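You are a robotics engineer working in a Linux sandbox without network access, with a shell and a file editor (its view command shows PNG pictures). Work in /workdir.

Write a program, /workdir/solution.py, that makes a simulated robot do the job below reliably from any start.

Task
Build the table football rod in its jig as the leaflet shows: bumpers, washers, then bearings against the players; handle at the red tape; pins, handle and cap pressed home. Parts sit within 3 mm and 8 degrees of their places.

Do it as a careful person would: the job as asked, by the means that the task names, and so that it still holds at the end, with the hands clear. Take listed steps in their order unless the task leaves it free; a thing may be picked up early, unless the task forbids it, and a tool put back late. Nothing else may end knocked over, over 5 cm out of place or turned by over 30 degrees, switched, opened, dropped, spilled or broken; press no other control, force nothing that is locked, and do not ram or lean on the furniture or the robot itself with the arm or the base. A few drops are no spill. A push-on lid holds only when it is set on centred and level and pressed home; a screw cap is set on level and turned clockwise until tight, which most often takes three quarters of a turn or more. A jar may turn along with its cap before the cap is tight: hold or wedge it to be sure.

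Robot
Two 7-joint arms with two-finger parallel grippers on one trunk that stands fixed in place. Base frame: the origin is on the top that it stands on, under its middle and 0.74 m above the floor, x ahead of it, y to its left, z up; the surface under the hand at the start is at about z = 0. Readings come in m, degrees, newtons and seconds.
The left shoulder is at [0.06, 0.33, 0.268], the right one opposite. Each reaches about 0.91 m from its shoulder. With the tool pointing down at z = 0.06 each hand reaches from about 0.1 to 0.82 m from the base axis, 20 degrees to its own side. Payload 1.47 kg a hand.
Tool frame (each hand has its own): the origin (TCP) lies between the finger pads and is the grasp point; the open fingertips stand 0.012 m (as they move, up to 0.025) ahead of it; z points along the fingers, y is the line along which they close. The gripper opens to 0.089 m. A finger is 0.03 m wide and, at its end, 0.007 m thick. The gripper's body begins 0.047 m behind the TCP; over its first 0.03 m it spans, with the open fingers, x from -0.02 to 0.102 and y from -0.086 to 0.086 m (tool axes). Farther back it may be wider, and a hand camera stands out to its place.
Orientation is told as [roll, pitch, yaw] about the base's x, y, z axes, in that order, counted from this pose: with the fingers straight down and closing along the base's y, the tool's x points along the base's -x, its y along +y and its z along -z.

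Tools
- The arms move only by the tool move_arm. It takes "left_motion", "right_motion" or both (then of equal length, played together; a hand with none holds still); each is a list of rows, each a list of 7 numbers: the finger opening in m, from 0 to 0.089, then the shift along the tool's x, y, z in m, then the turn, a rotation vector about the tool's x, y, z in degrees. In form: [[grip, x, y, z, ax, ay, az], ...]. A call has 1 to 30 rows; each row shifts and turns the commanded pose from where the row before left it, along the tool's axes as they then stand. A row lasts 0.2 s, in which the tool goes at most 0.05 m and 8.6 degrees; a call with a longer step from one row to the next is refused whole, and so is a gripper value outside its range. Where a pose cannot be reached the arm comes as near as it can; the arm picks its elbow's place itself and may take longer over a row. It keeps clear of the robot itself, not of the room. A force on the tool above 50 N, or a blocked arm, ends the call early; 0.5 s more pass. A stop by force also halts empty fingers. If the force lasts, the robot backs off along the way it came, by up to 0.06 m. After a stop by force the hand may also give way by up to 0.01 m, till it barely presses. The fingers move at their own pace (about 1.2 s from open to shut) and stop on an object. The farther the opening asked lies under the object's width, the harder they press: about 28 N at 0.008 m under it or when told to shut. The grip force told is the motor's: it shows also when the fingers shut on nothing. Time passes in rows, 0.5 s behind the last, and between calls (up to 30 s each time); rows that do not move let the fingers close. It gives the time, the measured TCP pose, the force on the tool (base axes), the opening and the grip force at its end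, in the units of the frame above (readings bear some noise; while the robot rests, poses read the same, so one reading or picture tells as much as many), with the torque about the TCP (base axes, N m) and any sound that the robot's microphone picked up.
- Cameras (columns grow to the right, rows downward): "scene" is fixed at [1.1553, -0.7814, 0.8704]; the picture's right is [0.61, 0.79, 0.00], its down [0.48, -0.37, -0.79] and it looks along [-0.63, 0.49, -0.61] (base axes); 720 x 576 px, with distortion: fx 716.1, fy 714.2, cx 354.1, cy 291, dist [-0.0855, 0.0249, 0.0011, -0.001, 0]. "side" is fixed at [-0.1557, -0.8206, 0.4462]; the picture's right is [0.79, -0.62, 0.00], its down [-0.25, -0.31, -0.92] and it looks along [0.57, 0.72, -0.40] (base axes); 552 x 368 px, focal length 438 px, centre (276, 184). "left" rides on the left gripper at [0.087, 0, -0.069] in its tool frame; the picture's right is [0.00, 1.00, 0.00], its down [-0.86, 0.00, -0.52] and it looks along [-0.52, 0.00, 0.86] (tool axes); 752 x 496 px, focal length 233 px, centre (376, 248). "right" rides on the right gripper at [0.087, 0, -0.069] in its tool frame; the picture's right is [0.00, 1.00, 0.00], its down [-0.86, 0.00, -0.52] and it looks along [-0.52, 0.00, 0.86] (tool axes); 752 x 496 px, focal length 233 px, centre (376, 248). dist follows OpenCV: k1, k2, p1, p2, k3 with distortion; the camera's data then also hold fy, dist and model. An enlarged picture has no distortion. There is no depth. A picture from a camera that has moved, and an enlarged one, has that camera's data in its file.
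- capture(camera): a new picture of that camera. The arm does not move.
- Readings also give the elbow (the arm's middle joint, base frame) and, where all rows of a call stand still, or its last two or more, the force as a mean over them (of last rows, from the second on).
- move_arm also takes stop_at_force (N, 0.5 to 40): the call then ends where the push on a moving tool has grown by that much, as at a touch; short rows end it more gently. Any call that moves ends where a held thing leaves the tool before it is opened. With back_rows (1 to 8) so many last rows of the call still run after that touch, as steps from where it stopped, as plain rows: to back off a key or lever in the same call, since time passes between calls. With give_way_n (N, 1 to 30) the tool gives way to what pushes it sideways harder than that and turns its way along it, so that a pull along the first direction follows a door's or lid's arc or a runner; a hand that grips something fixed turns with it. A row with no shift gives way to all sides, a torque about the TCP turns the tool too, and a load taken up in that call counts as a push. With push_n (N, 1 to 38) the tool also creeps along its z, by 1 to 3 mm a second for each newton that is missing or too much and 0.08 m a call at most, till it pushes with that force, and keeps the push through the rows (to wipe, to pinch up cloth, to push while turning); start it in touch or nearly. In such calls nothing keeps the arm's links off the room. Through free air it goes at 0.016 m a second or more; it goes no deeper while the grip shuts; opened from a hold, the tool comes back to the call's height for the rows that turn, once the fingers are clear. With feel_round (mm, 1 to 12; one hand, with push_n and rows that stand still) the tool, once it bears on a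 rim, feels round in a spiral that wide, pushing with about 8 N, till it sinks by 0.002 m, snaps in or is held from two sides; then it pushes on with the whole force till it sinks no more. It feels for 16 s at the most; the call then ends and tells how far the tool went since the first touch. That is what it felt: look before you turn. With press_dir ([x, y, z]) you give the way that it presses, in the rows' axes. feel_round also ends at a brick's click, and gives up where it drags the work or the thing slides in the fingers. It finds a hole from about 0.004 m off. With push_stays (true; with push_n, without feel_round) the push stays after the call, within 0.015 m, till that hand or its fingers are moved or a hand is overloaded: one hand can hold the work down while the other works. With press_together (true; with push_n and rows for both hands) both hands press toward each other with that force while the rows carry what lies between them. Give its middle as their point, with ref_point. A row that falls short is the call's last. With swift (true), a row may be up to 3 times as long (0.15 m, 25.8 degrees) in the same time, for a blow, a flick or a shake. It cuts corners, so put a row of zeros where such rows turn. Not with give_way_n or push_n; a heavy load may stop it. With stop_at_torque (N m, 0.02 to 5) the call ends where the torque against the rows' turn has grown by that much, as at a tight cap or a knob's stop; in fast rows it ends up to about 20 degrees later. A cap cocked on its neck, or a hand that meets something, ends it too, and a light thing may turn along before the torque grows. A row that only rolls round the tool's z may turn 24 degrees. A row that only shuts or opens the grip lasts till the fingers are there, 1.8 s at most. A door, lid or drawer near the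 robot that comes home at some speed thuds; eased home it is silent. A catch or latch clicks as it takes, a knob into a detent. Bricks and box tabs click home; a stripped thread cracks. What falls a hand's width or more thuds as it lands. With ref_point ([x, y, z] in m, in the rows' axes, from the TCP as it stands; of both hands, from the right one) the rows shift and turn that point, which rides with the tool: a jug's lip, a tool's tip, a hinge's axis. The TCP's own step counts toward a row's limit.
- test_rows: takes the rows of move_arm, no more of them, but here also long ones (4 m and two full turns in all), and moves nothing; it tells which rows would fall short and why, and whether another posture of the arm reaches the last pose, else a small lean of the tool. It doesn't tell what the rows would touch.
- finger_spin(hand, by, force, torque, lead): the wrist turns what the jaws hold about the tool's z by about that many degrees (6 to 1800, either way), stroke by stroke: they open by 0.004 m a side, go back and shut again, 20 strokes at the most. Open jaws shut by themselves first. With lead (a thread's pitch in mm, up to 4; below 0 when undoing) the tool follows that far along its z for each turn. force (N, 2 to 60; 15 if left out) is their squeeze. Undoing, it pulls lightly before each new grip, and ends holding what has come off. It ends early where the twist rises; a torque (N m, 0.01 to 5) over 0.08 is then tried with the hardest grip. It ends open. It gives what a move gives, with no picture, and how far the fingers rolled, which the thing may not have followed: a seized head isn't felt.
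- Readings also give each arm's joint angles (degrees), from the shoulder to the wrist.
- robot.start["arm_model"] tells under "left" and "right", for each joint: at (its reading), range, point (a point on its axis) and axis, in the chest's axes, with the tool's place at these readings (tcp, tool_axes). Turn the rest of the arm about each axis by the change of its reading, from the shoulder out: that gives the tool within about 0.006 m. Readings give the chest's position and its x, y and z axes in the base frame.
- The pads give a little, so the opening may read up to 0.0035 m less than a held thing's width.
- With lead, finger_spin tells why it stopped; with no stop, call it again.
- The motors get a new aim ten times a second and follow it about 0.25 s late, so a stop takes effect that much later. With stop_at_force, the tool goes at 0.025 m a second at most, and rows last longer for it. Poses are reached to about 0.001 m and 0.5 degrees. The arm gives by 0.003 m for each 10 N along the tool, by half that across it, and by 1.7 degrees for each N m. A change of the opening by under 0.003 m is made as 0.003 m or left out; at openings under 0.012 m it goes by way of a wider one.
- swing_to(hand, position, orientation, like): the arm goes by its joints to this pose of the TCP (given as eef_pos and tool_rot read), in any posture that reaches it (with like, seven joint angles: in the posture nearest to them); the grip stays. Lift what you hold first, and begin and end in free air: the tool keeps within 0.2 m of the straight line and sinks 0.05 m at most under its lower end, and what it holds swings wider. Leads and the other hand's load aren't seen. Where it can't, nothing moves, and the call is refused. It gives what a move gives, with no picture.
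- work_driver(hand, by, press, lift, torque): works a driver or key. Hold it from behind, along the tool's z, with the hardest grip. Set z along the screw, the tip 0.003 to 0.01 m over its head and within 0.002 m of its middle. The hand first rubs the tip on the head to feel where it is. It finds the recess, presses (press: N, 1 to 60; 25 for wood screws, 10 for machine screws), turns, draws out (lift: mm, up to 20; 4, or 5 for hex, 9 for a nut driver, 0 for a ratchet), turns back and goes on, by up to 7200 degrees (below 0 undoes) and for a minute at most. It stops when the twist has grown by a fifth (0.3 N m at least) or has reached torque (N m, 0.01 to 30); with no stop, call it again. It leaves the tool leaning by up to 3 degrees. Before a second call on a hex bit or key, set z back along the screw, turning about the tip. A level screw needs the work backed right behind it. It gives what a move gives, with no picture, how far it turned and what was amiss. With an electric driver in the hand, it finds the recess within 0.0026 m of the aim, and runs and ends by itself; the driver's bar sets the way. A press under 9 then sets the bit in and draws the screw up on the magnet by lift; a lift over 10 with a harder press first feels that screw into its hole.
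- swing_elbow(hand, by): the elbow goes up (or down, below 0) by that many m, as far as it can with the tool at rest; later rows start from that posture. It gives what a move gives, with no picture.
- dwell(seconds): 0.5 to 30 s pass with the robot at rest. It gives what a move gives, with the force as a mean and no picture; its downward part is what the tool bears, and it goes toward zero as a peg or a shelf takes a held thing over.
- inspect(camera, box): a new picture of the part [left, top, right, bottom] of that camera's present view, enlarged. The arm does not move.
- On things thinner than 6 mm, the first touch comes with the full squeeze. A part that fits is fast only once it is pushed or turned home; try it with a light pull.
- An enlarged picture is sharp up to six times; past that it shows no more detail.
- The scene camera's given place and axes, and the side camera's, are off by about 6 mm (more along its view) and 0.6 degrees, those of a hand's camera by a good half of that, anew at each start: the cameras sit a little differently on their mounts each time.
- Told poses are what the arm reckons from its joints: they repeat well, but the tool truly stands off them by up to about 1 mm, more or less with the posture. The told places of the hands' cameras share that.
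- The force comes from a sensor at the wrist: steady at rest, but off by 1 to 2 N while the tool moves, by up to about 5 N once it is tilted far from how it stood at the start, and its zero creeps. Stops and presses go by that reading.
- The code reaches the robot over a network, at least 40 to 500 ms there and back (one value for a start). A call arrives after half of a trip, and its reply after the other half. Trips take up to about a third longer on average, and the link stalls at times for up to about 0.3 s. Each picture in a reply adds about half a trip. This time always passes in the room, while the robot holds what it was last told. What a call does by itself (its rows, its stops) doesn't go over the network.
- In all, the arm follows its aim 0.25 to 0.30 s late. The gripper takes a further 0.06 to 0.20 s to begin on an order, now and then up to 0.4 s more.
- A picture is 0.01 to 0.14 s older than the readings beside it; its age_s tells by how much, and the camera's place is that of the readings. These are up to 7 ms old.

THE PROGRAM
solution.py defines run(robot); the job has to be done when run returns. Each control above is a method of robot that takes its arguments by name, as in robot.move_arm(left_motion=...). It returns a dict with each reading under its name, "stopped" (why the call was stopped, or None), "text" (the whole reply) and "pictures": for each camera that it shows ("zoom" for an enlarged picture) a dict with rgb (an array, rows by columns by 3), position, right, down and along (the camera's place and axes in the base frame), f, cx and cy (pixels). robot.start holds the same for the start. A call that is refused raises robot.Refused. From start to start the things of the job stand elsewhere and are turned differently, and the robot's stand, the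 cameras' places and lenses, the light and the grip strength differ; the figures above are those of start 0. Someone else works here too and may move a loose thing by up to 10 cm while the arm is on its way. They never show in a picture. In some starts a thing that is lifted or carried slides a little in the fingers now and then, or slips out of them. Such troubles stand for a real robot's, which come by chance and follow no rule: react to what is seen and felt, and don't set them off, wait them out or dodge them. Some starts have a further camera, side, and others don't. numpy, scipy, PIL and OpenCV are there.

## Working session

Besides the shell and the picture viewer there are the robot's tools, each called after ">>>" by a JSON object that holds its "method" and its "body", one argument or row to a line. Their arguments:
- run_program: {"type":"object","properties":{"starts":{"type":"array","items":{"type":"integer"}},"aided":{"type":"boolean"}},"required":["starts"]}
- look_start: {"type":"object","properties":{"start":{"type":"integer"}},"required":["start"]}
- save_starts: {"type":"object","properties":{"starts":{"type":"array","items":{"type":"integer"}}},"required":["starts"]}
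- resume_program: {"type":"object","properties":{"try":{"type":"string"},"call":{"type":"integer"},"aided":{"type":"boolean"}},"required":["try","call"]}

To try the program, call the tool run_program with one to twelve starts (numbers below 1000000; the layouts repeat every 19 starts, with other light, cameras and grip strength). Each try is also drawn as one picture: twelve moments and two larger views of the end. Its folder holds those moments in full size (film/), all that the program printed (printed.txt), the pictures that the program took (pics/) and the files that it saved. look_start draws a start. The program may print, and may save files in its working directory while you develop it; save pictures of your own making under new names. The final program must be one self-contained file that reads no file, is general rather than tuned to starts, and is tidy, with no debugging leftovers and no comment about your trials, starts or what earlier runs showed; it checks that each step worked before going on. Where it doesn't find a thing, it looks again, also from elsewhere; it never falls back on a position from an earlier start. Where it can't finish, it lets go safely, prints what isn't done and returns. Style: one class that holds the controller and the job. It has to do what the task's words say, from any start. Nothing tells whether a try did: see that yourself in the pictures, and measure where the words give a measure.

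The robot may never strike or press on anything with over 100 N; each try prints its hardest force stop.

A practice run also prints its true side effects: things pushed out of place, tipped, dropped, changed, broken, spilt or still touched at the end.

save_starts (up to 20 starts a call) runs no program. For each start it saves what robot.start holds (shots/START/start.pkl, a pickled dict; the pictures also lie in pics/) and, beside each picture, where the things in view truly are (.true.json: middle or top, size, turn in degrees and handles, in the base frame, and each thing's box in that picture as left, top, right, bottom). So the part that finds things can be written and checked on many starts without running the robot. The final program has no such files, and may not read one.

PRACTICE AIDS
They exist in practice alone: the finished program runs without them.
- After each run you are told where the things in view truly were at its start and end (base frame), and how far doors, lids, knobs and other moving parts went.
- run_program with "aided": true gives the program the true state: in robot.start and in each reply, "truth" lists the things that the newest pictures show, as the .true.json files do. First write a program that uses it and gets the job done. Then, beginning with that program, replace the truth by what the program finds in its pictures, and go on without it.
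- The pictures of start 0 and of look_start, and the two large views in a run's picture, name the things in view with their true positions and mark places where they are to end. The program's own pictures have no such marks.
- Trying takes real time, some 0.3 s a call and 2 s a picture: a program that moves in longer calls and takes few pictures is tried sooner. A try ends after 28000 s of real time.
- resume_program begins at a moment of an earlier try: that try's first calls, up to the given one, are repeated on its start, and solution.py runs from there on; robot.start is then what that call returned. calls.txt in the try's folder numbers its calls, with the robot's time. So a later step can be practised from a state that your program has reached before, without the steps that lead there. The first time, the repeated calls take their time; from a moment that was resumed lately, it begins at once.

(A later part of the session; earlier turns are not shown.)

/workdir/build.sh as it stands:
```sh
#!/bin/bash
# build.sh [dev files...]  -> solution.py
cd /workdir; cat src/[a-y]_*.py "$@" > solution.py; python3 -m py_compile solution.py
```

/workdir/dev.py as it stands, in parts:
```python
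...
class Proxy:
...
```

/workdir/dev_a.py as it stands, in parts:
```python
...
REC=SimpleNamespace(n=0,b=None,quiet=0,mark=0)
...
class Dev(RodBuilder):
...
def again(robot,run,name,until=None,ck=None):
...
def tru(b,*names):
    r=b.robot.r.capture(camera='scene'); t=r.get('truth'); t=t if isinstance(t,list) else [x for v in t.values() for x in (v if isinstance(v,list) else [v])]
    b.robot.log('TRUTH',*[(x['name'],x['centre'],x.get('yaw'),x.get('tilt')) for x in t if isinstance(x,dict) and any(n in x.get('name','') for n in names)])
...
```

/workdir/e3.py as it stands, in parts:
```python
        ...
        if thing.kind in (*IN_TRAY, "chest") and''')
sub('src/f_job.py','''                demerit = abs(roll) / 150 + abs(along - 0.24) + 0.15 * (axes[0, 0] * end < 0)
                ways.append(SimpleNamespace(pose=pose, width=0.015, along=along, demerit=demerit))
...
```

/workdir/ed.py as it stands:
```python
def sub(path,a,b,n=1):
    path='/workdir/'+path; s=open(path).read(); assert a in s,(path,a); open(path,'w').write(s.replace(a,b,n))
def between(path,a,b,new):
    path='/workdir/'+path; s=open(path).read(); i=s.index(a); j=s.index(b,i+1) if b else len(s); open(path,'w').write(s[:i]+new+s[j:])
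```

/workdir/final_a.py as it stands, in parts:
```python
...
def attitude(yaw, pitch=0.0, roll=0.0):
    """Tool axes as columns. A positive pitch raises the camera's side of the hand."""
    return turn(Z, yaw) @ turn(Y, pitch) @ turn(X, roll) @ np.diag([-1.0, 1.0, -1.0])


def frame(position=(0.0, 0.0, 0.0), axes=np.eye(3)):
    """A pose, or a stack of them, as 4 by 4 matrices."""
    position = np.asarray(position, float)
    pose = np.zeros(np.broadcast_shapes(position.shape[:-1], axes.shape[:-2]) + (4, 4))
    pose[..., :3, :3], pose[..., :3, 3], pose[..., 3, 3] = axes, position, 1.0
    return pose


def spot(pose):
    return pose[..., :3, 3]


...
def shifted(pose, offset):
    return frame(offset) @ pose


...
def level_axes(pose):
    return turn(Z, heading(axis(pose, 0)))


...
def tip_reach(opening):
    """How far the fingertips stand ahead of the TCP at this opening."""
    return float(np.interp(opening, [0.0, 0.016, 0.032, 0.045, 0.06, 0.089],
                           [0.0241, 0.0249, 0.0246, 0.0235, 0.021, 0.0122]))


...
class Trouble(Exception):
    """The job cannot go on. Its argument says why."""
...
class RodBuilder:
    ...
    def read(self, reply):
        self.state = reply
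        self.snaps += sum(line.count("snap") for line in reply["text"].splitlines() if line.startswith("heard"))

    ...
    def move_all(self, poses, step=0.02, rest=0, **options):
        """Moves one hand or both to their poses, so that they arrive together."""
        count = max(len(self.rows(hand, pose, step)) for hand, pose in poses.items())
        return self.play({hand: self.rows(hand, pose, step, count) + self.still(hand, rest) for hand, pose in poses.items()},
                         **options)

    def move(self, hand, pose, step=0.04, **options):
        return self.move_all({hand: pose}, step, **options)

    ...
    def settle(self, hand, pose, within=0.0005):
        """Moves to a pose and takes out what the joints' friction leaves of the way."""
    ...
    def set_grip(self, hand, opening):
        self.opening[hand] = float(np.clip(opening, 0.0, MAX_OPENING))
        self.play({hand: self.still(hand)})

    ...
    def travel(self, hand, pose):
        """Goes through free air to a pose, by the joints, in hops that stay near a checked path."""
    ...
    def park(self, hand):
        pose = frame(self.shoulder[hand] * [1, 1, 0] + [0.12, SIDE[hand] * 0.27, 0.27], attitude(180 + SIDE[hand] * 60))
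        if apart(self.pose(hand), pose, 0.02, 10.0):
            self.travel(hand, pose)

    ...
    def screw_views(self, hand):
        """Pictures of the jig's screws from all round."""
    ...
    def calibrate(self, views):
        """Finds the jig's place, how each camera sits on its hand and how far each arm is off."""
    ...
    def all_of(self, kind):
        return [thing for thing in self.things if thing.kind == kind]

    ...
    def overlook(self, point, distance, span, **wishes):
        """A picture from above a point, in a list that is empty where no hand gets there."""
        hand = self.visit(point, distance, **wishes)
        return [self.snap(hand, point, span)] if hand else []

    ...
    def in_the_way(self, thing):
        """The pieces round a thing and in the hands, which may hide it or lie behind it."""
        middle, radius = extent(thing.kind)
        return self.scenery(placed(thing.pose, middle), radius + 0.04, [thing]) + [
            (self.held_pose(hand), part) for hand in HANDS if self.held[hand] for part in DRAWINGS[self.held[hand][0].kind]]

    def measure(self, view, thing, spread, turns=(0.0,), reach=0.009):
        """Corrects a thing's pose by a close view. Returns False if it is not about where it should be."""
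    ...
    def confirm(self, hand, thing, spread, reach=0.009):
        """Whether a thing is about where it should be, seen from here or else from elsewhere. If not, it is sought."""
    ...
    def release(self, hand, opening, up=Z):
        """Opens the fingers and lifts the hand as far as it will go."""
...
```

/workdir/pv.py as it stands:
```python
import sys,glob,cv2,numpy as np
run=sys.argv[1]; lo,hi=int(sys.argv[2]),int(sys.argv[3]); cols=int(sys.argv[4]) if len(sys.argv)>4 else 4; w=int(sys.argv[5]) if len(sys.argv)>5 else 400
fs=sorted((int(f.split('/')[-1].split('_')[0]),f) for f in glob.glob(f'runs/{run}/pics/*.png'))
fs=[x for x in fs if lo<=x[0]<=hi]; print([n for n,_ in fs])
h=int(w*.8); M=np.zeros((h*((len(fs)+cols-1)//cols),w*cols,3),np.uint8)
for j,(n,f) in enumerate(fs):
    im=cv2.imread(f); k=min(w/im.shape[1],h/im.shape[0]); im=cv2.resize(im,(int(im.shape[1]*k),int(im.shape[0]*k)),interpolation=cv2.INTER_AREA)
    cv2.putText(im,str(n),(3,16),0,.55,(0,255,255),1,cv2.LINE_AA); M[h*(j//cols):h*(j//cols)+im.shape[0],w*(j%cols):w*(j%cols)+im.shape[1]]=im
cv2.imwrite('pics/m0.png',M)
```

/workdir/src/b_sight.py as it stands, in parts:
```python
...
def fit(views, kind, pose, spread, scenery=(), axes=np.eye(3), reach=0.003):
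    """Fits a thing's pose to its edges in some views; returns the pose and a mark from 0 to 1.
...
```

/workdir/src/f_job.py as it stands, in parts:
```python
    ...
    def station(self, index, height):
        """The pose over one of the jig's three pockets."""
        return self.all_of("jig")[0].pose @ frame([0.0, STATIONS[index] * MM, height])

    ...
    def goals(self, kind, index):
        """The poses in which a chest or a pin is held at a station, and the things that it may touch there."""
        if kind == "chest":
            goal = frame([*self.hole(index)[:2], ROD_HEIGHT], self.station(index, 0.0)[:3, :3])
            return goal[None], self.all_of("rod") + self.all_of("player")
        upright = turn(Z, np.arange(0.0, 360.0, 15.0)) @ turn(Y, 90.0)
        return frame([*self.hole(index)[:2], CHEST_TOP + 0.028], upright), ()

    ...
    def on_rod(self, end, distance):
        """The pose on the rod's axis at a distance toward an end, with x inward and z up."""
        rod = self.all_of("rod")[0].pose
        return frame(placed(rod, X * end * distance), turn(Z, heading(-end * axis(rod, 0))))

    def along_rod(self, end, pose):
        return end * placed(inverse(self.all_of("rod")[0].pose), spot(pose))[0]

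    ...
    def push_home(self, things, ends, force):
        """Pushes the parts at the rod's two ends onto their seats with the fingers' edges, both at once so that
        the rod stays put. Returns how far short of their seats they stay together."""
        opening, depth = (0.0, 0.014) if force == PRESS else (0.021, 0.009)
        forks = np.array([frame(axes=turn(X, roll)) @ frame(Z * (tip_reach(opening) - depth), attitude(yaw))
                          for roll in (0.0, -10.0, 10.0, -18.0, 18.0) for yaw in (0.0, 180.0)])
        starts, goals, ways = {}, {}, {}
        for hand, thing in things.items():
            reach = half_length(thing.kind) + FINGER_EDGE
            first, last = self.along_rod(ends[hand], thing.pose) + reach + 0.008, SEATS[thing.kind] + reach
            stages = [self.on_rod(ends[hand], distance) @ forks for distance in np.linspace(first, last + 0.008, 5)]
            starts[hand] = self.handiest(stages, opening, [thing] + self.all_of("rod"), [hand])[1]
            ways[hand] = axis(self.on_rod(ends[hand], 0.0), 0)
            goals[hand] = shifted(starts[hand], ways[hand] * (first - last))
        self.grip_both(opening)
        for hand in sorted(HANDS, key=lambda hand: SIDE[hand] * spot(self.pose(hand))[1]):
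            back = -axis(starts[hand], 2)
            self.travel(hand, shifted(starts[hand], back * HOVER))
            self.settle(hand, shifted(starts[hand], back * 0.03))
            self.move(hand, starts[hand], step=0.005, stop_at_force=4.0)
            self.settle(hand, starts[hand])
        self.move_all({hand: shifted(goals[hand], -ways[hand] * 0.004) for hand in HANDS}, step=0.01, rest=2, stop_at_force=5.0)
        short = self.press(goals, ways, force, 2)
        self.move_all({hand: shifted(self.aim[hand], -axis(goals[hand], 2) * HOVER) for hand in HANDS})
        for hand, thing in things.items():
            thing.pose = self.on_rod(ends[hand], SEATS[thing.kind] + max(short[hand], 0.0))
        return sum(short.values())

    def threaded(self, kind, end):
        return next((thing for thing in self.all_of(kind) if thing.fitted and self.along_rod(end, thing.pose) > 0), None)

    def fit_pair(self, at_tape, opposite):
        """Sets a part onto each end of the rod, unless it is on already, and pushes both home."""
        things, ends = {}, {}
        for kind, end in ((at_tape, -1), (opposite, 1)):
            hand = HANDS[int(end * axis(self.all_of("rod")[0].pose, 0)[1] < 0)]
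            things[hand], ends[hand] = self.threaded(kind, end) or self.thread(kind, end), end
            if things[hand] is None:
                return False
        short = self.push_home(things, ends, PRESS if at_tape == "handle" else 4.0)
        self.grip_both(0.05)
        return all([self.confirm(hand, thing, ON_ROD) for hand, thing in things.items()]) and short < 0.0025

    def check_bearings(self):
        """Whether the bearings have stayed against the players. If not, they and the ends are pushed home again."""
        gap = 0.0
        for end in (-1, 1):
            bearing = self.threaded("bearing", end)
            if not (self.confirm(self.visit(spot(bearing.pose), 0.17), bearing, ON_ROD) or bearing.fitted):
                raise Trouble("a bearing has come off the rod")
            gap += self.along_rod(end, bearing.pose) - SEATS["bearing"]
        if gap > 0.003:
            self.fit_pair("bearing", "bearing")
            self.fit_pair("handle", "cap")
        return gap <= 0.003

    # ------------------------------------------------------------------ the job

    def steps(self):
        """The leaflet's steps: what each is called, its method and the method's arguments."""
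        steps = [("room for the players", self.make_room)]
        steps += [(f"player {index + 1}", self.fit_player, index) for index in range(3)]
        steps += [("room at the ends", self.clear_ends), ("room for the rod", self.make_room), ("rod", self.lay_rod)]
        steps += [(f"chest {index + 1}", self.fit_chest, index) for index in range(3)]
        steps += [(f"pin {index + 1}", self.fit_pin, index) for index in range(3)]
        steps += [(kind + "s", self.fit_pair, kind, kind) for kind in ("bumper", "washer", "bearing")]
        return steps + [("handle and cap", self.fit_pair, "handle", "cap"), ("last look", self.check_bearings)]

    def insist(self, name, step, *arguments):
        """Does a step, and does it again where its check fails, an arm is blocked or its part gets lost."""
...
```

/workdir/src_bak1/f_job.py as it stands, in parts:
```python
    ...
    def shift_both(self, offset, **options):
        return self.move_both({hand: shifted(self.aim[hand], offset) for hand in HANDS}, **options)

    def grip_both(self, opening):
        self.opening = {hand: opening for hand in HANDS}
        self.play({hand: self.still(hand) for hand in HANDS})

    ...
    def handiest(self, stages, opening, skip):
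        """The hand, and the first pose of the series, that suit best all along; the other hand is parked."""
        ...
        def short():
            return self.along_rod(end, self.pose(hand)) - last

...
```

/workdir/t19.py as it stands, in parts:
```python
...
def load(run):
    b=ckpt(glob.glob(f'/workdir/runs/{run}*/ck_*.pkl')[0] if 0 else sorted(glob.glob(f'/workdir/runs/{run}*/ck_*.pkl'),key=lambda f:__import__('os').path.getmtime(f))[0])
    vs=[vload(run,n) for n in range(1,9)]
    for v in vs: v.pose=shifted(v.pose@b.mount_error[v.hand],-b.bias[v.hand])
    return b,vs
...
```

View /workdir/runs/088_start343/film.png

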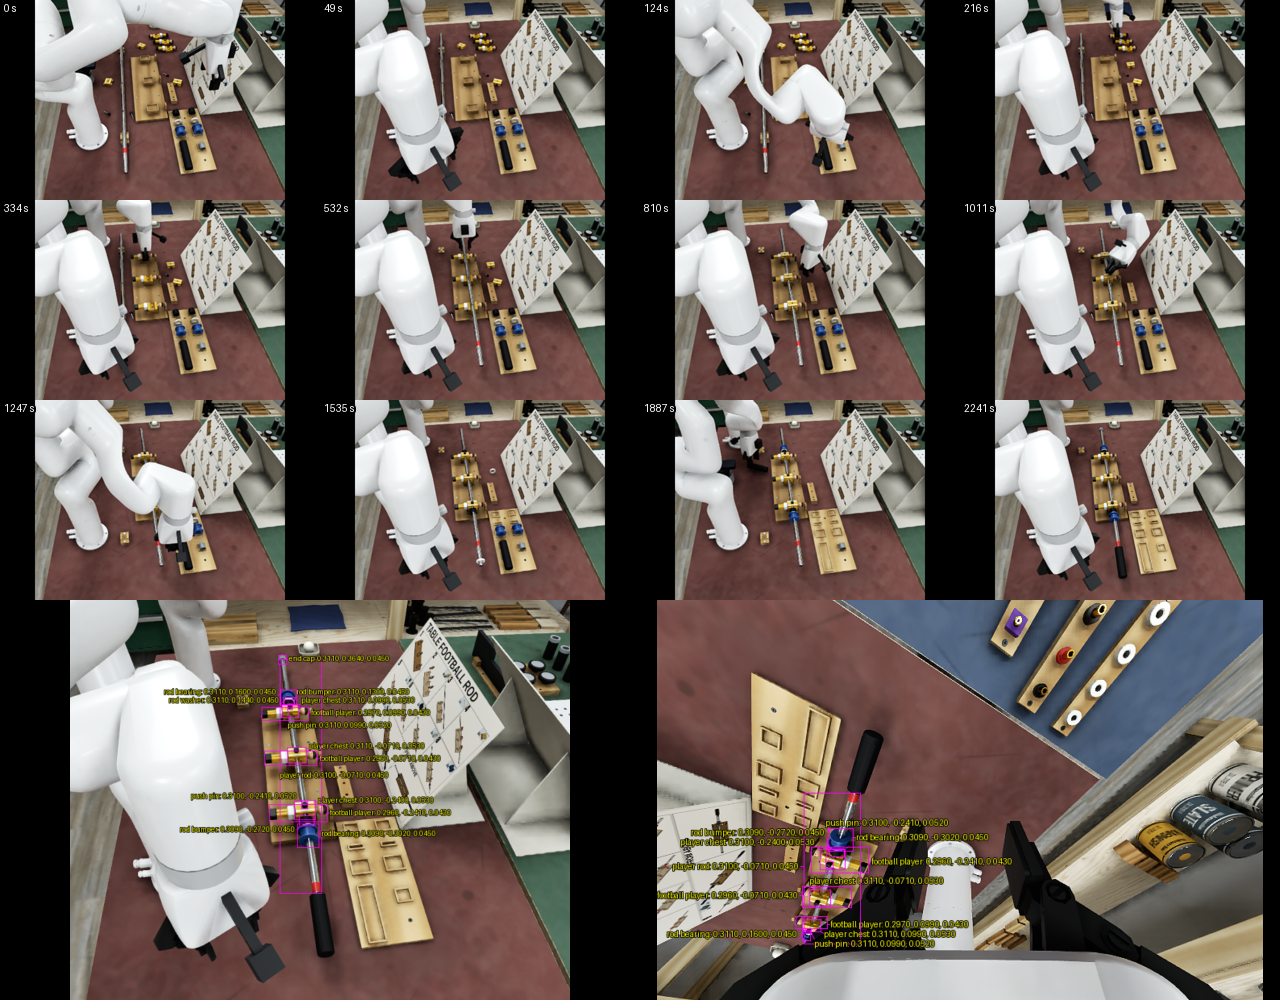

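```bash
cd /workdir && python3 - <<'E'
import glob,re
S={'bumpers':201+11,'washers':214.5+2.5,'bearings':231+14}
for k,v in S.items():
    o=[]
    for f in sorted(glob.glob('/workdir/runs/08[056]_*/log.txt')):
        L=open(f).read().split('\n'); a=[i for i,l in enumerate(L) if 'CHECKPOINT ck_'+k in l]; e=[i for i,l in enumerate(L) if l.startswith('STEP '+k+' True')]
        if not e: continue
        g=[]
        for l in L[a[0]:e[0]]:
            if '<press<' in l:
                p=[[float(x) for x in m.split(',')] for m in re.findall(r' p\[(.*?)\]',l)]; g.append(abs(p[0][1]-p[1][1])-2*(v+15))
        o.append('%.1f'%min(g))
    print(k,' '.join(o))
E
cat > e1.py <<'E'
from ed import *
F='src/f_job.py'
sub(F,'''            first, last = self.along_rod(ends[hand], thing.pose) + reach + 0.008, SEATS[thing.kind] + reach
''','''            first = self.along_rod(ends[hand], thing.pose) + reach + (0.022 if thing.kind == "handle" else 0.008)
            last = SEATS[thing.kind] + reach
''')
sub(F,'''        the rod stays put. Returns how far short of their seats they stay together."""''','''        the rod stays put. Returns whether they got there. Fingers that go too far have passed over a part, which
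        must then stand out to where they came down."""''')
sub(F,'''        for hand, thing in things.items():
            thing.pose = self.on_rod(ends[hand], SEATS[thing.kind] + max(short[hand], 0.0))
        return sum(short.values())
''','''        self.grip_both(0.05)
        passed = sum(short.values()) < -0.008
        for hand, thing in things.items():
            out = (spot(goals[hand]) - spot(starts[hand])) @ ways[hand] if passed else max(short[hand], 0.0)
            thing.pose = self.on_rod(ends[hand], SEATS[thing.kind] + out)
        if passed:
            self.centre_rod()
            return False
        return all([self.confirm(hand, thing, ON_ROD) for hand, thing in things.items()]) and sum(short.values()) < 0.0025

    def centre_rod(self):
        """Rocks the middle player over its pocket, with loose jaws round its shorts, so that players that have come
        to ride on the pockets' rims drop back in."""
        axes = np.array([attitude(yaw, pitch) for yaw in (0.0, 180.0) for pitch in LEANS[:3]])
        tools = self.station(1, PLAYER_FLOOR) @ frame([-0.039, 0.0, 0.012], axes) @ frame(-Z * tip_reach(0.026))
        hand, tool, _ = self.handiest([tools, shifted(tools, Z * HOVER)], 0.04, [])
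        self.park(OTHER[hand])
        self.set_grip(hand, 0.04)
        self.travel(hand, shifted(tool, Z * HOVER))
        if self.move(hand, tool, step=0.005, stop_at_force=4.0):
            self.settle(hand, tool)
            self.set_grip(hand, 0.027)
            for aside in (0.0015, -0.0015, 0.0):
                self.move(hand, tool @ frame(Y * aside), step=0.0005, rest=2)
        self.release(hand, 0.04)
''')
sub(F,'''        short = self.push_home(things, ends, PRESS if at_tape == "handle" else 4.0)
        self.grip_both(0.05)
        return all([self.confirm(hand, thing, ON_ROD) for hand, thing in things.items()]) and short < 0.0025
''','''        return self.push_home(things, ends, PRESS if at_tape == "handle" else 4.0)
''')
s=open(F).read(); a=s.index('    def check_bearings'); b=s.index('    # ------------------------------------------------------------------ the job')
s=s[:a]+'''    def last_look(self):
        """Whether the rod lies down in the jig and the bearings have stayed against the players. If not, the rod is
        centred, or they and the ends are pushed home again."""
        gap, rise = 0.0, 0.0
        for end in (-1, 1):
            bearing = self.threaded("bearing", end)
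            views = self.overlook(spot(bearing.pose), 0.17, 0.085)
            pose, mark = max((fit(views, "bearing", shifted(bearing.pose, Z * lift), (3, 1.5, 5, 0, 0.5, 0.5),
                                  self.in_the_way(bearing), level_axes(bearing.pose)) for lift in (0.0, 0.008)),
                             key=lambda result: result[1])
            if mark > KIT["bearing"].sure:
                bearing.pose = pose
            elif not (self.confirm(None, bearing, ON_ROD) or bearing.fitted):
                raise Trouble("a bearing has come off the rod")
            gap += self.along_rod(end, bearing.pose) - SEATS["bearing"]
            rise = max(rise, spot(bearing.pose)[2] - ROD_HEIGHT)
        if rise > 0.004:
            self.centre_rod()
        elif gap > 0.003:
            self.fit_pair("bearing", "bearing")
            self.fit_pair("handle", "cap")
        return rise <= 0.004 and gap <= 0.003

'''+s[b:]
s=s.replace('self.check_bearings','self.last_look')
open(F,'w').write(s)
E
python3 e1.py; grep -n "^def fit" -A42 src/b_sight.py; ls shots | tr '\n' ' '; awk 'NR>1 && $4=="move_arm" && $2-p>5 {printf "%s@%.0f:%.1f ", $1,$2,$2-p}{p=$2}' runs/088_start343/calls.txt
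```

```text
bumpers -1.4 -1.3 -1.6 -1.2 0.1 -2.0 -1.0 -1.4 -1.2 -1.2 -1.5 -1.0 -1.2 -1.4 -1.6 -1.8
washers -1.7 -1.4 -1.6 -1.2 -0.5 -1.9 -1.2 -1.6 -1.3 -1.6 -2.0 -1.3 -1.5 -1.4 -1.5 -1.8
bearings -1.6 -1.3 -1.7 -1.8 -1.0 -1.9 -1.3 -1.5 -1.2 -1.5 -1.3 -1.6 -1.5 -0.9 -1.3 -1.8
132:def fit(views, kind, pose, spread, scenery=(), axes=np.eye(3), reach=0.003):
133-    """Fits a thing's pose to its edges in some views; returns the pose and a mark from 0 to 1.
134-
135-    The spread tells how far it may be off along and about the axes, in mm and degrees."""
136-    sigma = np.array(spread, float) * ([MM] * 3 + [np.pi / 180] * 3)
137-    pivot = frame(spot(pose), axes)
138-    values = np.zeros(6)
139-
140-    def moved(values):
141-        return pivot @ twist(values * sigma) @ inverse(pivot) @ pose
142-
143-    def misses(trial, found):
144-        return np.concatenate([((project(view, placed(trial, edges.points)) - pixels) * edges.normals).sum(1)
145-                               / edges.scale for view, edges, pixels, _ in found])
146-
147-    for width in np.geomspace(reach, 0.0012, 3 if reach < 0.005 else 5):
148-        found = [(view, outline(view, kind, moved(values), scenery)) for view in views]
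149-        found = [(view, edges, *trace(view, edges, moved(values), width)) for view, edges in found if len(edges.points)]
150-        if sum(len(edges.points) for _, edges, _, _ in found) < 10:
151-            return pose, 0.0
152-        sure = np.concatenate([row[3] for row in found])
153-        for _ in range(4):
154-            miss = misses(moved(values), found)
155-            slopes = np.column_stack([(misses(moved(values + 0.01 * step), found) - miss) / 0.01 if free else 0 * miss
156-                                      for step, free in zip(np.eye(6), sigma)])
157-            weights = sure ** 2 / (1.0 + (miss / (width / 3)) ** 2) * 12.0 / len(miss) / 0.0003 ** 2
158-            values -= np.linalg.solve(slopes.T * weights @ slopes + np.eye(6), slopes.T @ (weights * miss) + values)
159-    loose = 0.0005 + 0.5 / np.concatenate([edges.scale for _, edges, _, _ in found])
160-    return moved(values), float(np.mean(sure / (1.0 + (misses(moved(values), found) / loose) ** 4)))
161-
162-
163-@lru_cache(maxsize=None)
164-def skin(kind, count):
165-    """Points strewn evenly over a thing's bare surface, with their normals and the numbers of their pieces."""
166-    pieces, chance = DRAWINGS[kind], np.random.default_rng(0)
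167-    hulls = [ConvexHull(part.corners) for part in pieces]
168-    faces = np.concatenate([hull.points[hull.simplices] for hull in hulls])
169-    normals = np.concatenate([hull.equations[:, :3] for hull in hulls])
170-    owners = np.repeat(np.arange(len(hulls)), [len(hull.simplices) for hull in hulls])
171-    areas = np.cumsum(np.linalg.norm(np.cross(faces[:, 1] - faces[:, 0], faces[:, 2] - faces[:, 0]), axis=1))
172-    chosen = np.searchsorted(areas, (np.arange(count) + 0.5) * areas[-1] / count)
173-    points = (chance.dirichlet(np.ones(3), count)[..., None] * faces[chosen]).sum(1) + normals[chosen] * 5e-5
174-    bare = np.all([(points @ part.planes[:, :3].T + part.planes[:, 3]).max(1) > 0 for part in pieces], 0)
0 1 10 100 101 102 103 104 105 106 107 108 109 11 110 111 112 113 114 115 116 117 118 12 13 14 15 16 17 18 2 3 4 5 6 7 8 9 77@124:11.9 154@256:9.5 341@549:8.9 406@653:5.3 508@803:20.2 577@907:19.6 850@1290:7.0 944@1418:10.3 1004@1496:7.4 1087@1616:9.7 1232@1801:9.1 1411@2070:7.2 1515@2212:6.6 
```

>>> {"method": "save_starts", "body": {
  "starts": [342]
}}

```text
shots/342: start.pkl, pics/000_scene.true.json, pics/000_right.true.json, pics/000_left.true.json, pics/000_side.true.json
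```

```bash
cd /workdir && cat > e1.py <<'E'
F='src/f_job.py'
s=open(F).read(); a=s.index('    def last_look'); b=s.index('    # ------------------------------------------------------------------ the job')
s=s[:a]+'''    def last_look(self):
        """Whether the rod lies down in the jig and the bearings have stayed against the players. If not, the rod is
        centred, or they and the ends are pushed home again."""
        gap = 0.0
        for end in (-1, 1):
            bearing = self.threaded("bearing", end)
            views = self.overlook(spot(bearing.pose), 0.17, 0.085)
            pose, mark = max((fit(views, "bearing", shifted(bearing.pose, Z * lift), (3, 1.5, 5, 0, 0.5, 0.5),
                                  self.in_the_way(bearing), level_axes(bearing.pose)) for lift in (0.0, 0.008)),
                             key=lambda result: result[1])
            if mark > KIT["bearing"].sure and spot(pose)[2] > ROD_HEIGHT + 0.004:
                self.centre_rod()
                return False
            seen = any(self.measure(view, bearing, ON_ROD) for view in views)
            if not (seen or self.confirm(None, bearing, ON_ROD) or bearing.fitted):
                raise Trouble("a bearing has come off the rod")
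            gap += self.along_rod(end, bearing.pose) - SEATS["bearing"]
        if gap > 0.003:
            self.fit_pair("bearing", "bearing")
            self.fit_pair("handle", "cap")
        return gap <= 0.003

'''+s[b:]
open(F,'w').write(s)
E
python3 e1.py; cat > dev_t.py <<'E'
def run(robot):
    start=pickle.load(open('/workdir/shots/342/start.pkl','rb'))
    old=pickle.load(open('/workdir/runs/085_start323/ck_handle_and_cap.pkl','rb'))[1]
    b=Dev(Proxy(robot,start)); REC.b=b; b.until=None; b.things=old['things']; b.table=old['table']; b.snaps=3
    b.state=robot.start; b.aim={h:b.pose(h) for h in HANDS}; b.opening={h:0.0 for h in HANDS}
    rod=b.all_of('rod')[0]
    for k,e,d in (('handle',-1,.470),('cap',1,.4365)):
        t=b.all_of(k)[0]; t.pose=b.on_rod(e,d); t.fitted=True
    ways={'left':-Y,'right':Y}
    b.move_all({h:shifted(b.pose(h),-ways[h]*.003) for h in HANDS},step=.0005)
    b.move_all({h:shifted(b.aim[h],-ways[h]*.007) for h in HANDS},step=.004)
    b.shift_both(Z*HOVER); b.grip_both(.05)
    N=('player','bearing','cap')
    tru(b,*N)
    REC.quiet=1; b.calibrate([v for h in HANDS for v in b.screw_views(h)]); REC.quiet=0
    b.insist('last look',b.last_look); tru(b,*N)
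    b.insist('handle and cap',b.fit_pair,'handle','cap'); tru(b,*N)
    b.insist('last look',b.last_look)
    for h in HANDS: b.park(h)
E
./build.sh dev.py dev_a.py dev_t.py; python3 pv.py 088_start343 500 760 7 270
```

```text
[507, 524, 539, 554, 558, 576, 585, 625, 631, 655, 672, 689, 695, 738, 749]
```

View /workdir/pics/m0.png

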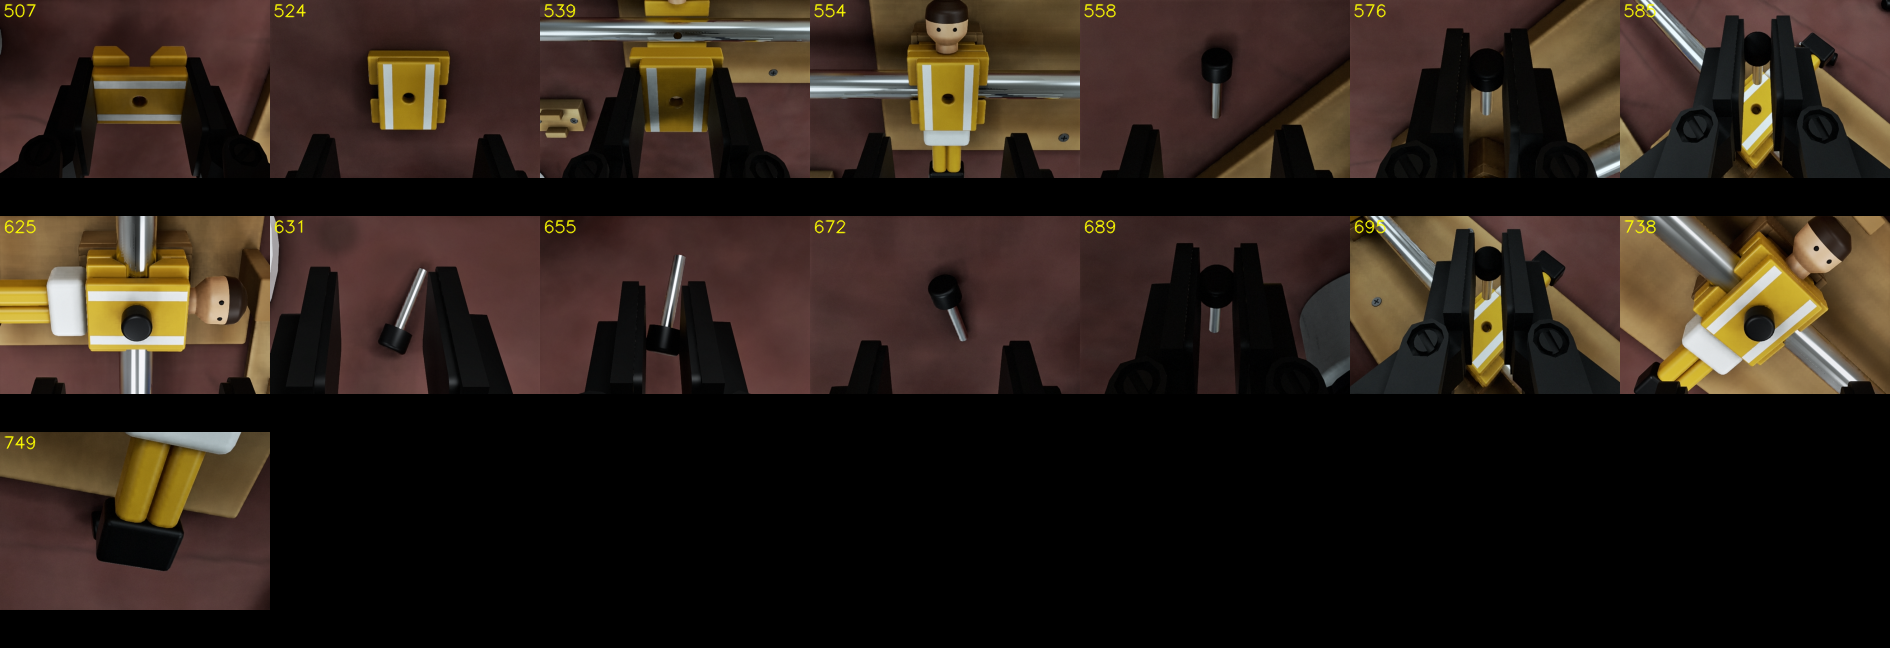

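>>> {"method": "resume_program", "body": {
  "try": "088_start342",
  "call": 1376,
  "aided": true
}}

```text
start 342: the program ran to its end; ended at 2052 s after 141 calls; force stops 0; side effects: none; picture: runs/091_start342/film.png
truly, at the start (base frame, m): football player middle [0.297, 0.191, 0.013], turned -80.0 degrees; player chest middle [0.409, -0.06, 0.007], turned 160.0 degrees; football player middle [0.39, 0.269, 0.013], turned -92.0 degrees; player chest middle [0.125, 0.084, 0.007], turned 155.0 degrees; football player middle [0.366, 0.362, 0.013], turned -84.0 degrees; player chest middle [0.454, -0.184, 0.007], turned 79.0 degrees; player rod middle [0.188, -0.07, 0.022], turned 90.0 degrees; rod bumper middle [0.405, -0.27, 0.019], turned 90.0 degrees; rod bumper middle [0.473, -0.27, 0.019], turned 90.0 degrees; rod washer middle [0.405, -0.318, 0.021], turned 90.0 degrees; rod washer middle [0.473, -0.318, 0.021], turned 90.0 degrees; rod bearing middle [0.405, -0.366, 0.025], turned -126.0 degrees; rod bearing middle [0.473, -0.366, 0.025], turned -126.0 degrees; end cap middle [0.473, -0.439, 0.017], turned -90.0 degrees; push pin middle [0.572, -0.318, 0.004], turned 173.0 degrees; push pin middle [0.611, -0.364, 0.004], turned 61.0 degrees
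truly, at the end (base frame, m): football player middle [0.295, 0.099, 0.043], turned -90.0 degrees; player chest middle [0.309, -0.071, 0.053], turned 90.0 degrees; football player middle [0.295, -0.24, 0.043], turned -90.0 degrees; player chest middle [0.309, 0.099, 0.053], turned 90.0 degrees; football player middle [0.295, -0.071, 0.043], turned -90.0 degrees; player chest middle [0.309, -0.24, 0.053], turned 91.0 degrees; player rod middle [0.309, -0.071, 0.045], turned 0.0 degrees; rod bumper middle [0.309, -0.272, 0.045], turned 0.0 degrees; rod bumper middle [0.309, 0.131, 0.045], turned 0.0 degrees; rod washer middle [0.309, -0.286, 0.045], turned 0.0 degrees; rod washer middle [0.309, 0.144, 0.045], turned 0.0 degrees; rod bearing middle [0.309, 0.161, 0.045], turned 180.0 degrees; rod bearing middle [0.309, -0.302, 0.045], turned 0.0 degrees; end cap middle [0.309, 0.364, 0.045], turned 0.0 degrees; push pin middle [0.309, 0.099, 0.052], turned -49.0 degrees; push pin middle [0.309, -0.24, 0.052], turned -73.0 degrees
last look again
```

```bash
cd /workdir; grep -n "centre_rod\|STEP\|fit bearing\|fit handle\|heard" runs/091_start342/log.txt | cut -c1-210; grep -n "<press<" runs/091_start342/log.txt | tail -6 | cut -c1-250; python3 pv.py 088_start343 740 900 7 270
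```

```text
69:   fit bearing v[13] m0.81 [310.6, -303.4, 45.2] h90.0 d [-3.6, 1.4, -0.3] [0.0, -0.0, -0.0]
70:   fit bearing v[13] m0.81 [310.6, -303.4, 45.8] h90.1 d [-3.6, 1.4, -7.6] [0.0, 0.0, -0.0]
71:   fit bearing v[13] m0.25 [311.0, -299.7, 45.4] h90.0 d [0.2, 1.0, 0.0] [-0.0, 0.0, -0.1]
72:   fit bearing v[13] m0.74 [310.9, -303.4, 45.4] h90.1 d [-0.6, 1.1, -0.0] [0.0, 0.0, -0.0]
78:   fit bearing v[14] m0.76 [308.5, 159.4, 55.9] h-90.0 d [2.2, 0.3, 10.2] [0.0, 0.2, -0.0]
79:   fit bearing v[14] m0.79 [308.6, 159.4, 56.6] h-89.9 d [2.2, 0.4, 2.9] [-0.0, 0.2, -0.0]
80:58 1939s play<set_grip<centre_rod<last_look<logged  R p[370.0, 125.9, 130.3] r[0.1, 12.0, -30.2] F[-1.7, -0.8, -1.5] w39.6/0   
81:59 1941s swing<travel<centre_rod<last_look<logged  R p[264.4, -69.6, 116.9] r[0.1, -15.1, -0.3] F[-1.3, -0.9, -1.7] w39.6/0 q[56, -22, 0, 161, -22, 34, -105]  
82:60 1942s play<travel<centre_rod<last_look<logged  R p[264.2, -69.5, 116.8] r[0.0, -15.0, -0.3] F[-1.0, -1.0, -1.6] w39.6/0   
83:61 1945s play<move_all<move<centre_rod<last_look {'stop_at_force': 4.0} R p[264.0, -69.2, 66.5] r[0.0, -15.0, -0.4] F[-1.2, -0.9, -1.6] w39.6/0   
84:62 1946s play<move_all<move<settle<centre_rod  R p[264.0, -69.2, 66.8] r[0.0, -15.0, -0.4] F[-1.1, -0.8, -1.7] w39.6/0   
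85:63 1947s play<set_grip<centre_rod<last_look<logged  R p[264.0, -69.5, 66.6] r[-0.1, -15.0, -0.1] F[-1.1, -2.6, -1.6] w26.9/0   
86:64 1949s play<move_all<move<centre_rod<last_look  R p[263.6, -68.1, 66.5] r[0.0, -15.0, -0.1] F[-0.6, -2.3, -1.8] w26.9/0   
87:65 1951s play<move_all<move<centre_rod<last_look  R p[264.1, -70.0, 66.4] r[0.0, -15.0, -0.1] F[-1.4, -0.6, -1.5] w26.9/0   
88:66 1953s play<move_all<move<centre_rod<last_look  R p[264.3, -69.0, 66.7] r[0.0, -15.0, -0.1] F[-1.1, -0.6, -1.5] w26.9/0   
89:67 1954s play<set_grip<release<centre_rod<last_look  R p[264.3, -69.0, 66.7] r[0.0, -15.0, -0.1] F[-1.1, -0.8, -1.4] w39.6/0   
92:STEP last look False snaps 3
98:   fit bearing v[15] m0.79 [309.2, -301.2, 44.7] h90.0 d [2.2, 1.7, -0.7] [-0.0, 0.0, -0.1]
99:   fit bearing v[15] m0.80 [309.2, -301.2, 45.5] h90.0 d [2.2, 1.7, -7.9] [0.0, 0.0, -0.1]
100:   fit bearing v[15] m0.69 [309.6, -301.2, 45.3] h89.9 d [2.2, 1.3, -0.1] [-0.0, 0.0, -0.1]
101:   fit bearing v[15] m0.69 [309.6, -301.2, 45.3] h89.9 d [-0.8, 1.3, -0.1] [0.0, -0.0, -0.1]
107:   fit bearing v[16] m0.78 [308.5, 161.7, 48.3] h-90.0 d [-0.1, 0.2, 2.6] [0.0, 0.1, -0.1]
108:   fit bearing v[16] m0.80 [308.5, 161.7, 49.0] h-90.0 d [-0.1, 0.3, -4.6] [-0.0, 0.1, -0.1]
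109:   fit bearing v[16] m0.71 [308.2, 161.7, 45.8] h-90.0 d [-0.2, -0.1, 0.1] [0.0, 0.1, -0.1]
110:   fit bearing v[16] m0.71 [308.2, 161.7, 45.8] h-90.0 d [-0.2, -0.1, 0.1] [0.0, 0.1, -0.1]
111:STEP last look True snaps 3
145:109 2007s play<move_all<press<push_home<fit_pair  L p[311.1, 389.4, 56.2] r[-9.8, 0.2, -89.7] F[0.3, 17.6, 0.7] w0.0/22 R p[311.0, -565.5, 58.1] r[0.6, -0.5, -90.4] F[-1.7, -17.1, 1.9] w0.0/22   heard: snap
161:   fit handle v[17] m0.92 [308.9, -493.4, 45.4] h90.0 d [2.9, 1.5, -0.0] [-0.0, -0.1, -0.1]
162:   fit handle v[17] m0.92 [308.9, -493.3, 45.5] h90.0 d [0.0, 1.5, -0.0] [-0.0, -0.1, -0.1]
167:STEP handle and cap True snaps 4
177:   fit bearing v[19] m0.79 [309.0, -301.9, 45.6] h89.9 d [-0.7, 0.6, 0.3] [0.0, -0.1, -0.1]
178:   fit bearing v[19] m0.81 [309.1, -301.9, 46.4] h89.9 d [-0.7, 0.6, -6.9] [0.0, -0.1, -0.0]
179:   fit bearing v[19] m0.75 [309.4, -301.9, 45.3] h89.9 d [-0.7, 0.3, 0.0] [0.0, -0.1, -0.1]
180:   fit bearing v[19] m0.75 [309.4, -301.9, 45.3] h89.9 d [-0.7, 0.3, 0.0] [0.0, -0.1, -0.1]
186:   fit bearing v[20] m0.78 [308.4, 161.3, 45.7] h-90.1 d [0.4, 0.2, -0.1] [-0.0, 0.0, -0.1]
187:   fit bearing v[20] m0.80 [308.5, 161.3, 46.6] h-90.0 d [0.4, 0.3, -7.2] [-0.0, 0.0, -0.0]
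188:   fit bearing v[20] m0.77 [308.3, 161.3, 45.8] h-90.1 d [0.4, 0.2, -0.0] [0.0, 0.0, -0.1]
189:   fit bearing v[20] m0.77 [308.3, 161.3, 45.8] h-90.1 d [0.4, 0.2, -0.0] [0.0, 0.0, -0.1]
190:STEP last look True snaps 4
151:115 2013s play<move_all<press<push_home<fit_pair  L p[311.3, 388.7, 56.9] r[-9.6, 0.5, -89.5] F[0.2, 32.0, 0.3] w0.0/22 R p[310.9, -565.7, 58.1] r[1.0, -0.9, -90.8] F[-1.7, -30.9, 1.9] w0.0/22   
152:116 2014s play<move_all<press<push_home<fit_pair  L p[311.3, 388.7, 56.8] r[-9.6, 0.4, -89.5] F[0.5, 32.1, 0.3] w0.0/22 R p[310.9, -565.7, 58.2] r[1.1, -1.0, -90.8] F[-1.5, -33.0, 1.8] w0.0/22   
153:117 2014s play<move_all<press<push_home<fit_pair  L p[311.5, 388.3, 56.2] r[-9.5, 0.5, -89.4] F[1.2, 34.4, 0.4] w0.0/22 R p[310.6, -565.7, 58.6] r[1.2, -1.0, -90.9] F[-0.8, -35.8, 1.9] w0.0/22   
154:118 2021s play<move_all<press<push_home<fit_pair  L p[309.6, 389.6, 55.0] r[-9.6, 0.4, -89.6] F[1.5, 7.5, 0.6] w0.0/22 R p[311.0, -565.4, 59.3] r[1.0, -0.9, -90.5] F[-0.9, -10.1, 0.9] w0.0/22   
155:119 2025s play<move_all<press<push_home<fit_pair  L p[309.5, 392.2, 54.1] r[-9.7, 0.3, -89.7] F[0.7, -0.7, 0.9] w0.0/15 R p[309.8, -569.1, 59.3] r[1.4, -1.0, -91.0] F[-1.0, -0.4, -1.1] w0.0/23   
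156:120 2026s play<move_all<press<push_home<fit_pair  L p[309.5, 399.6, 54.2] r[-9.7, 0.3, -89.7] F[0.9, -0.6, 0.9] w0.0/15 R p[310.2, -575.8, 59.3] r[1.4, -1.0, -91.0] F[-1.1, -0.6, -1.0] w0.0/23   
[749, 769, 788, 799, 807, 844, 853, 875, 900]
```

View /workdir/pics/m0.png

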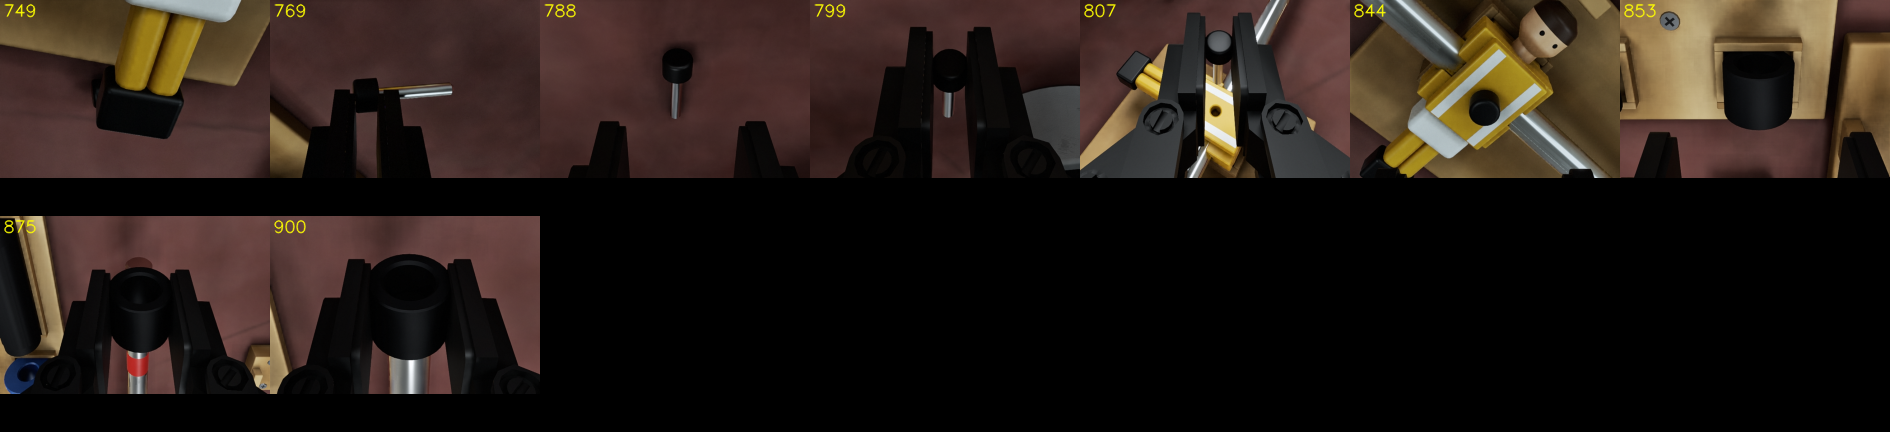

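```bash
cd /workdir && grep TRUTH runs/091_start342/log.txt | cut -c1-900 | sed 's/None//g; s/football player/P/g; s/player chest/C/g'; python3 pv.py 088_start343 60 500 8 235; sed -n 70,160p runs/088_start343/calls.txt | awk 'NR>1{printf "%s:%s%.1f ", $1,($4=="move_arm"?"":substr($4,1,1)), $2-p}{p=$2}'
```

```text
TRUTH ('P', [0.296, 0.098, 0.049], -90.0, 5) ('C', [0.31, -0.072, 0.058], 91.0, 0) ('P', [0.297, -0.241, 0.043], -90.0, 1) ('C', [0.309, 0.098, 0.062], 90.0, 5) ('P', [0.296, -0.072, 0.048], -90.0, 0) ('C', [0.311, -0.241, 0.053], 91.0, 1) ('player rod', [0.31, -0.072, 0.05], 70.0, 92) ('rod bearing', [0.31, 0.159, 0.056], 177.0, 92) ('rod bearing', [0.311, -0.303, 0.043], 70.0, 92) ('end cap', [0.309, 0.364, 0.061], 49.0, 91)
TRUTH ('P', [0.296, 0.1, 0.044], -90.0, 7) ('C', [0.309, -0.069, 0.053], 90.0, 1) ('P', [0.296, -0.239, 0.043], -90.0, 0) ('C', [0.308, 0.1, 0.055], 90.0, 7) ('P', [0.296, -0.07, 0.043], -90.0, 0) ('C', [0.309, -0.239, 0.053], 91.0, 0) ('player rod', [0.309, -0.07, 0.047], 8.0, 90) ('rod bearing', [0.309, 0.162, 0.047], 179.0, 90) ('rod bearing', [0.31, -0.301, 0.044], 8.0, 90) ('end cap', [0.309, 0.366, 0.049], 2.0, 90)
TRUTH ('P', [0.295, 0.099, 0.043], -90.0, 0) ('C', [0.309, -0.071, 0.053], 90.0, 0) ('P', [0.295, -0.24, 0.043], -90.0, 0) ('C', [0.309, 0.099, 0.053], 90.0, 0) ('P', [0.295, -0.071, 0.043], -90.0, 0) ('C', [0.309, -0.24, 0.053], 91.0, 0) ('player rod', [0.309, -0.071, 0.045], 0.0, 90) ('rod bearing', [0.309, 0.161, 0.045], 180.0, 90) ('rod bearing', [0.309, -0.302, 0.045], 0.0, 90) ('end cap', [0.309, 0.364, 0.045], 0.0, 90)
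[61, 64, 68, 71, 75, 80, 84, 87, 91, 99, 125, 145, 176, 185, 190, 213, 222, 226, 239, 253, 260, 265, 275, 323, 326, 329, 374, 377, 380, 385, 403, 420, 431, 442, 453, 471, 488, 492]
71:s3.1 72:0.9 73:i0.0 74:s2.8 75:0.8 76:i0.1 77:11.9 78:s2.7 79:s1.7 80:s1.6 81:0.8 82:i0.1 83:1.5 84:0.8 85:0.9 86:0.9 87:0.8 88:0.9 89:0.8 90:1.3 91:1.0 92:2.3 93:1.0 94:0.9 95:0.9 96:0.8 97:0.8 98:0.9 99:2.0 100:1.0 101:1.3 102:2.1 103:2.1 104:0.8 105:i0.1 106:1.4 107:2.3 108:0.9 109:1.2 110:1.1 111:0.8 112:s28.0 113:s1.7 114:s2.5 115:s1.7 116:s1.8 117:0.8 118:1.5 119:s1.6 120:s1.6 121:0.8 122:i0.1 123:1.5 124:0.9 125:0.8 126:0.9 127:0.8 128:0.9 129:0.8 130:1.5 131:1.1 132:0.8 133:0.9 134:0.8 135:0.9 136:0.8 137:2.3 138:1.0 139:2.1 140:1.2 141:1.1 142:2.3 143:2.1 144:2.0 145:s1.2 146:2.1 147:2.2 148:s1.2 149:0.9 150:i0.1 151:2.7 152:1.0 153:1.6 154:9.5 155:1.3 156:1.1 157:0.8 158:i0.1 159:2.1 160:s2.4 
```

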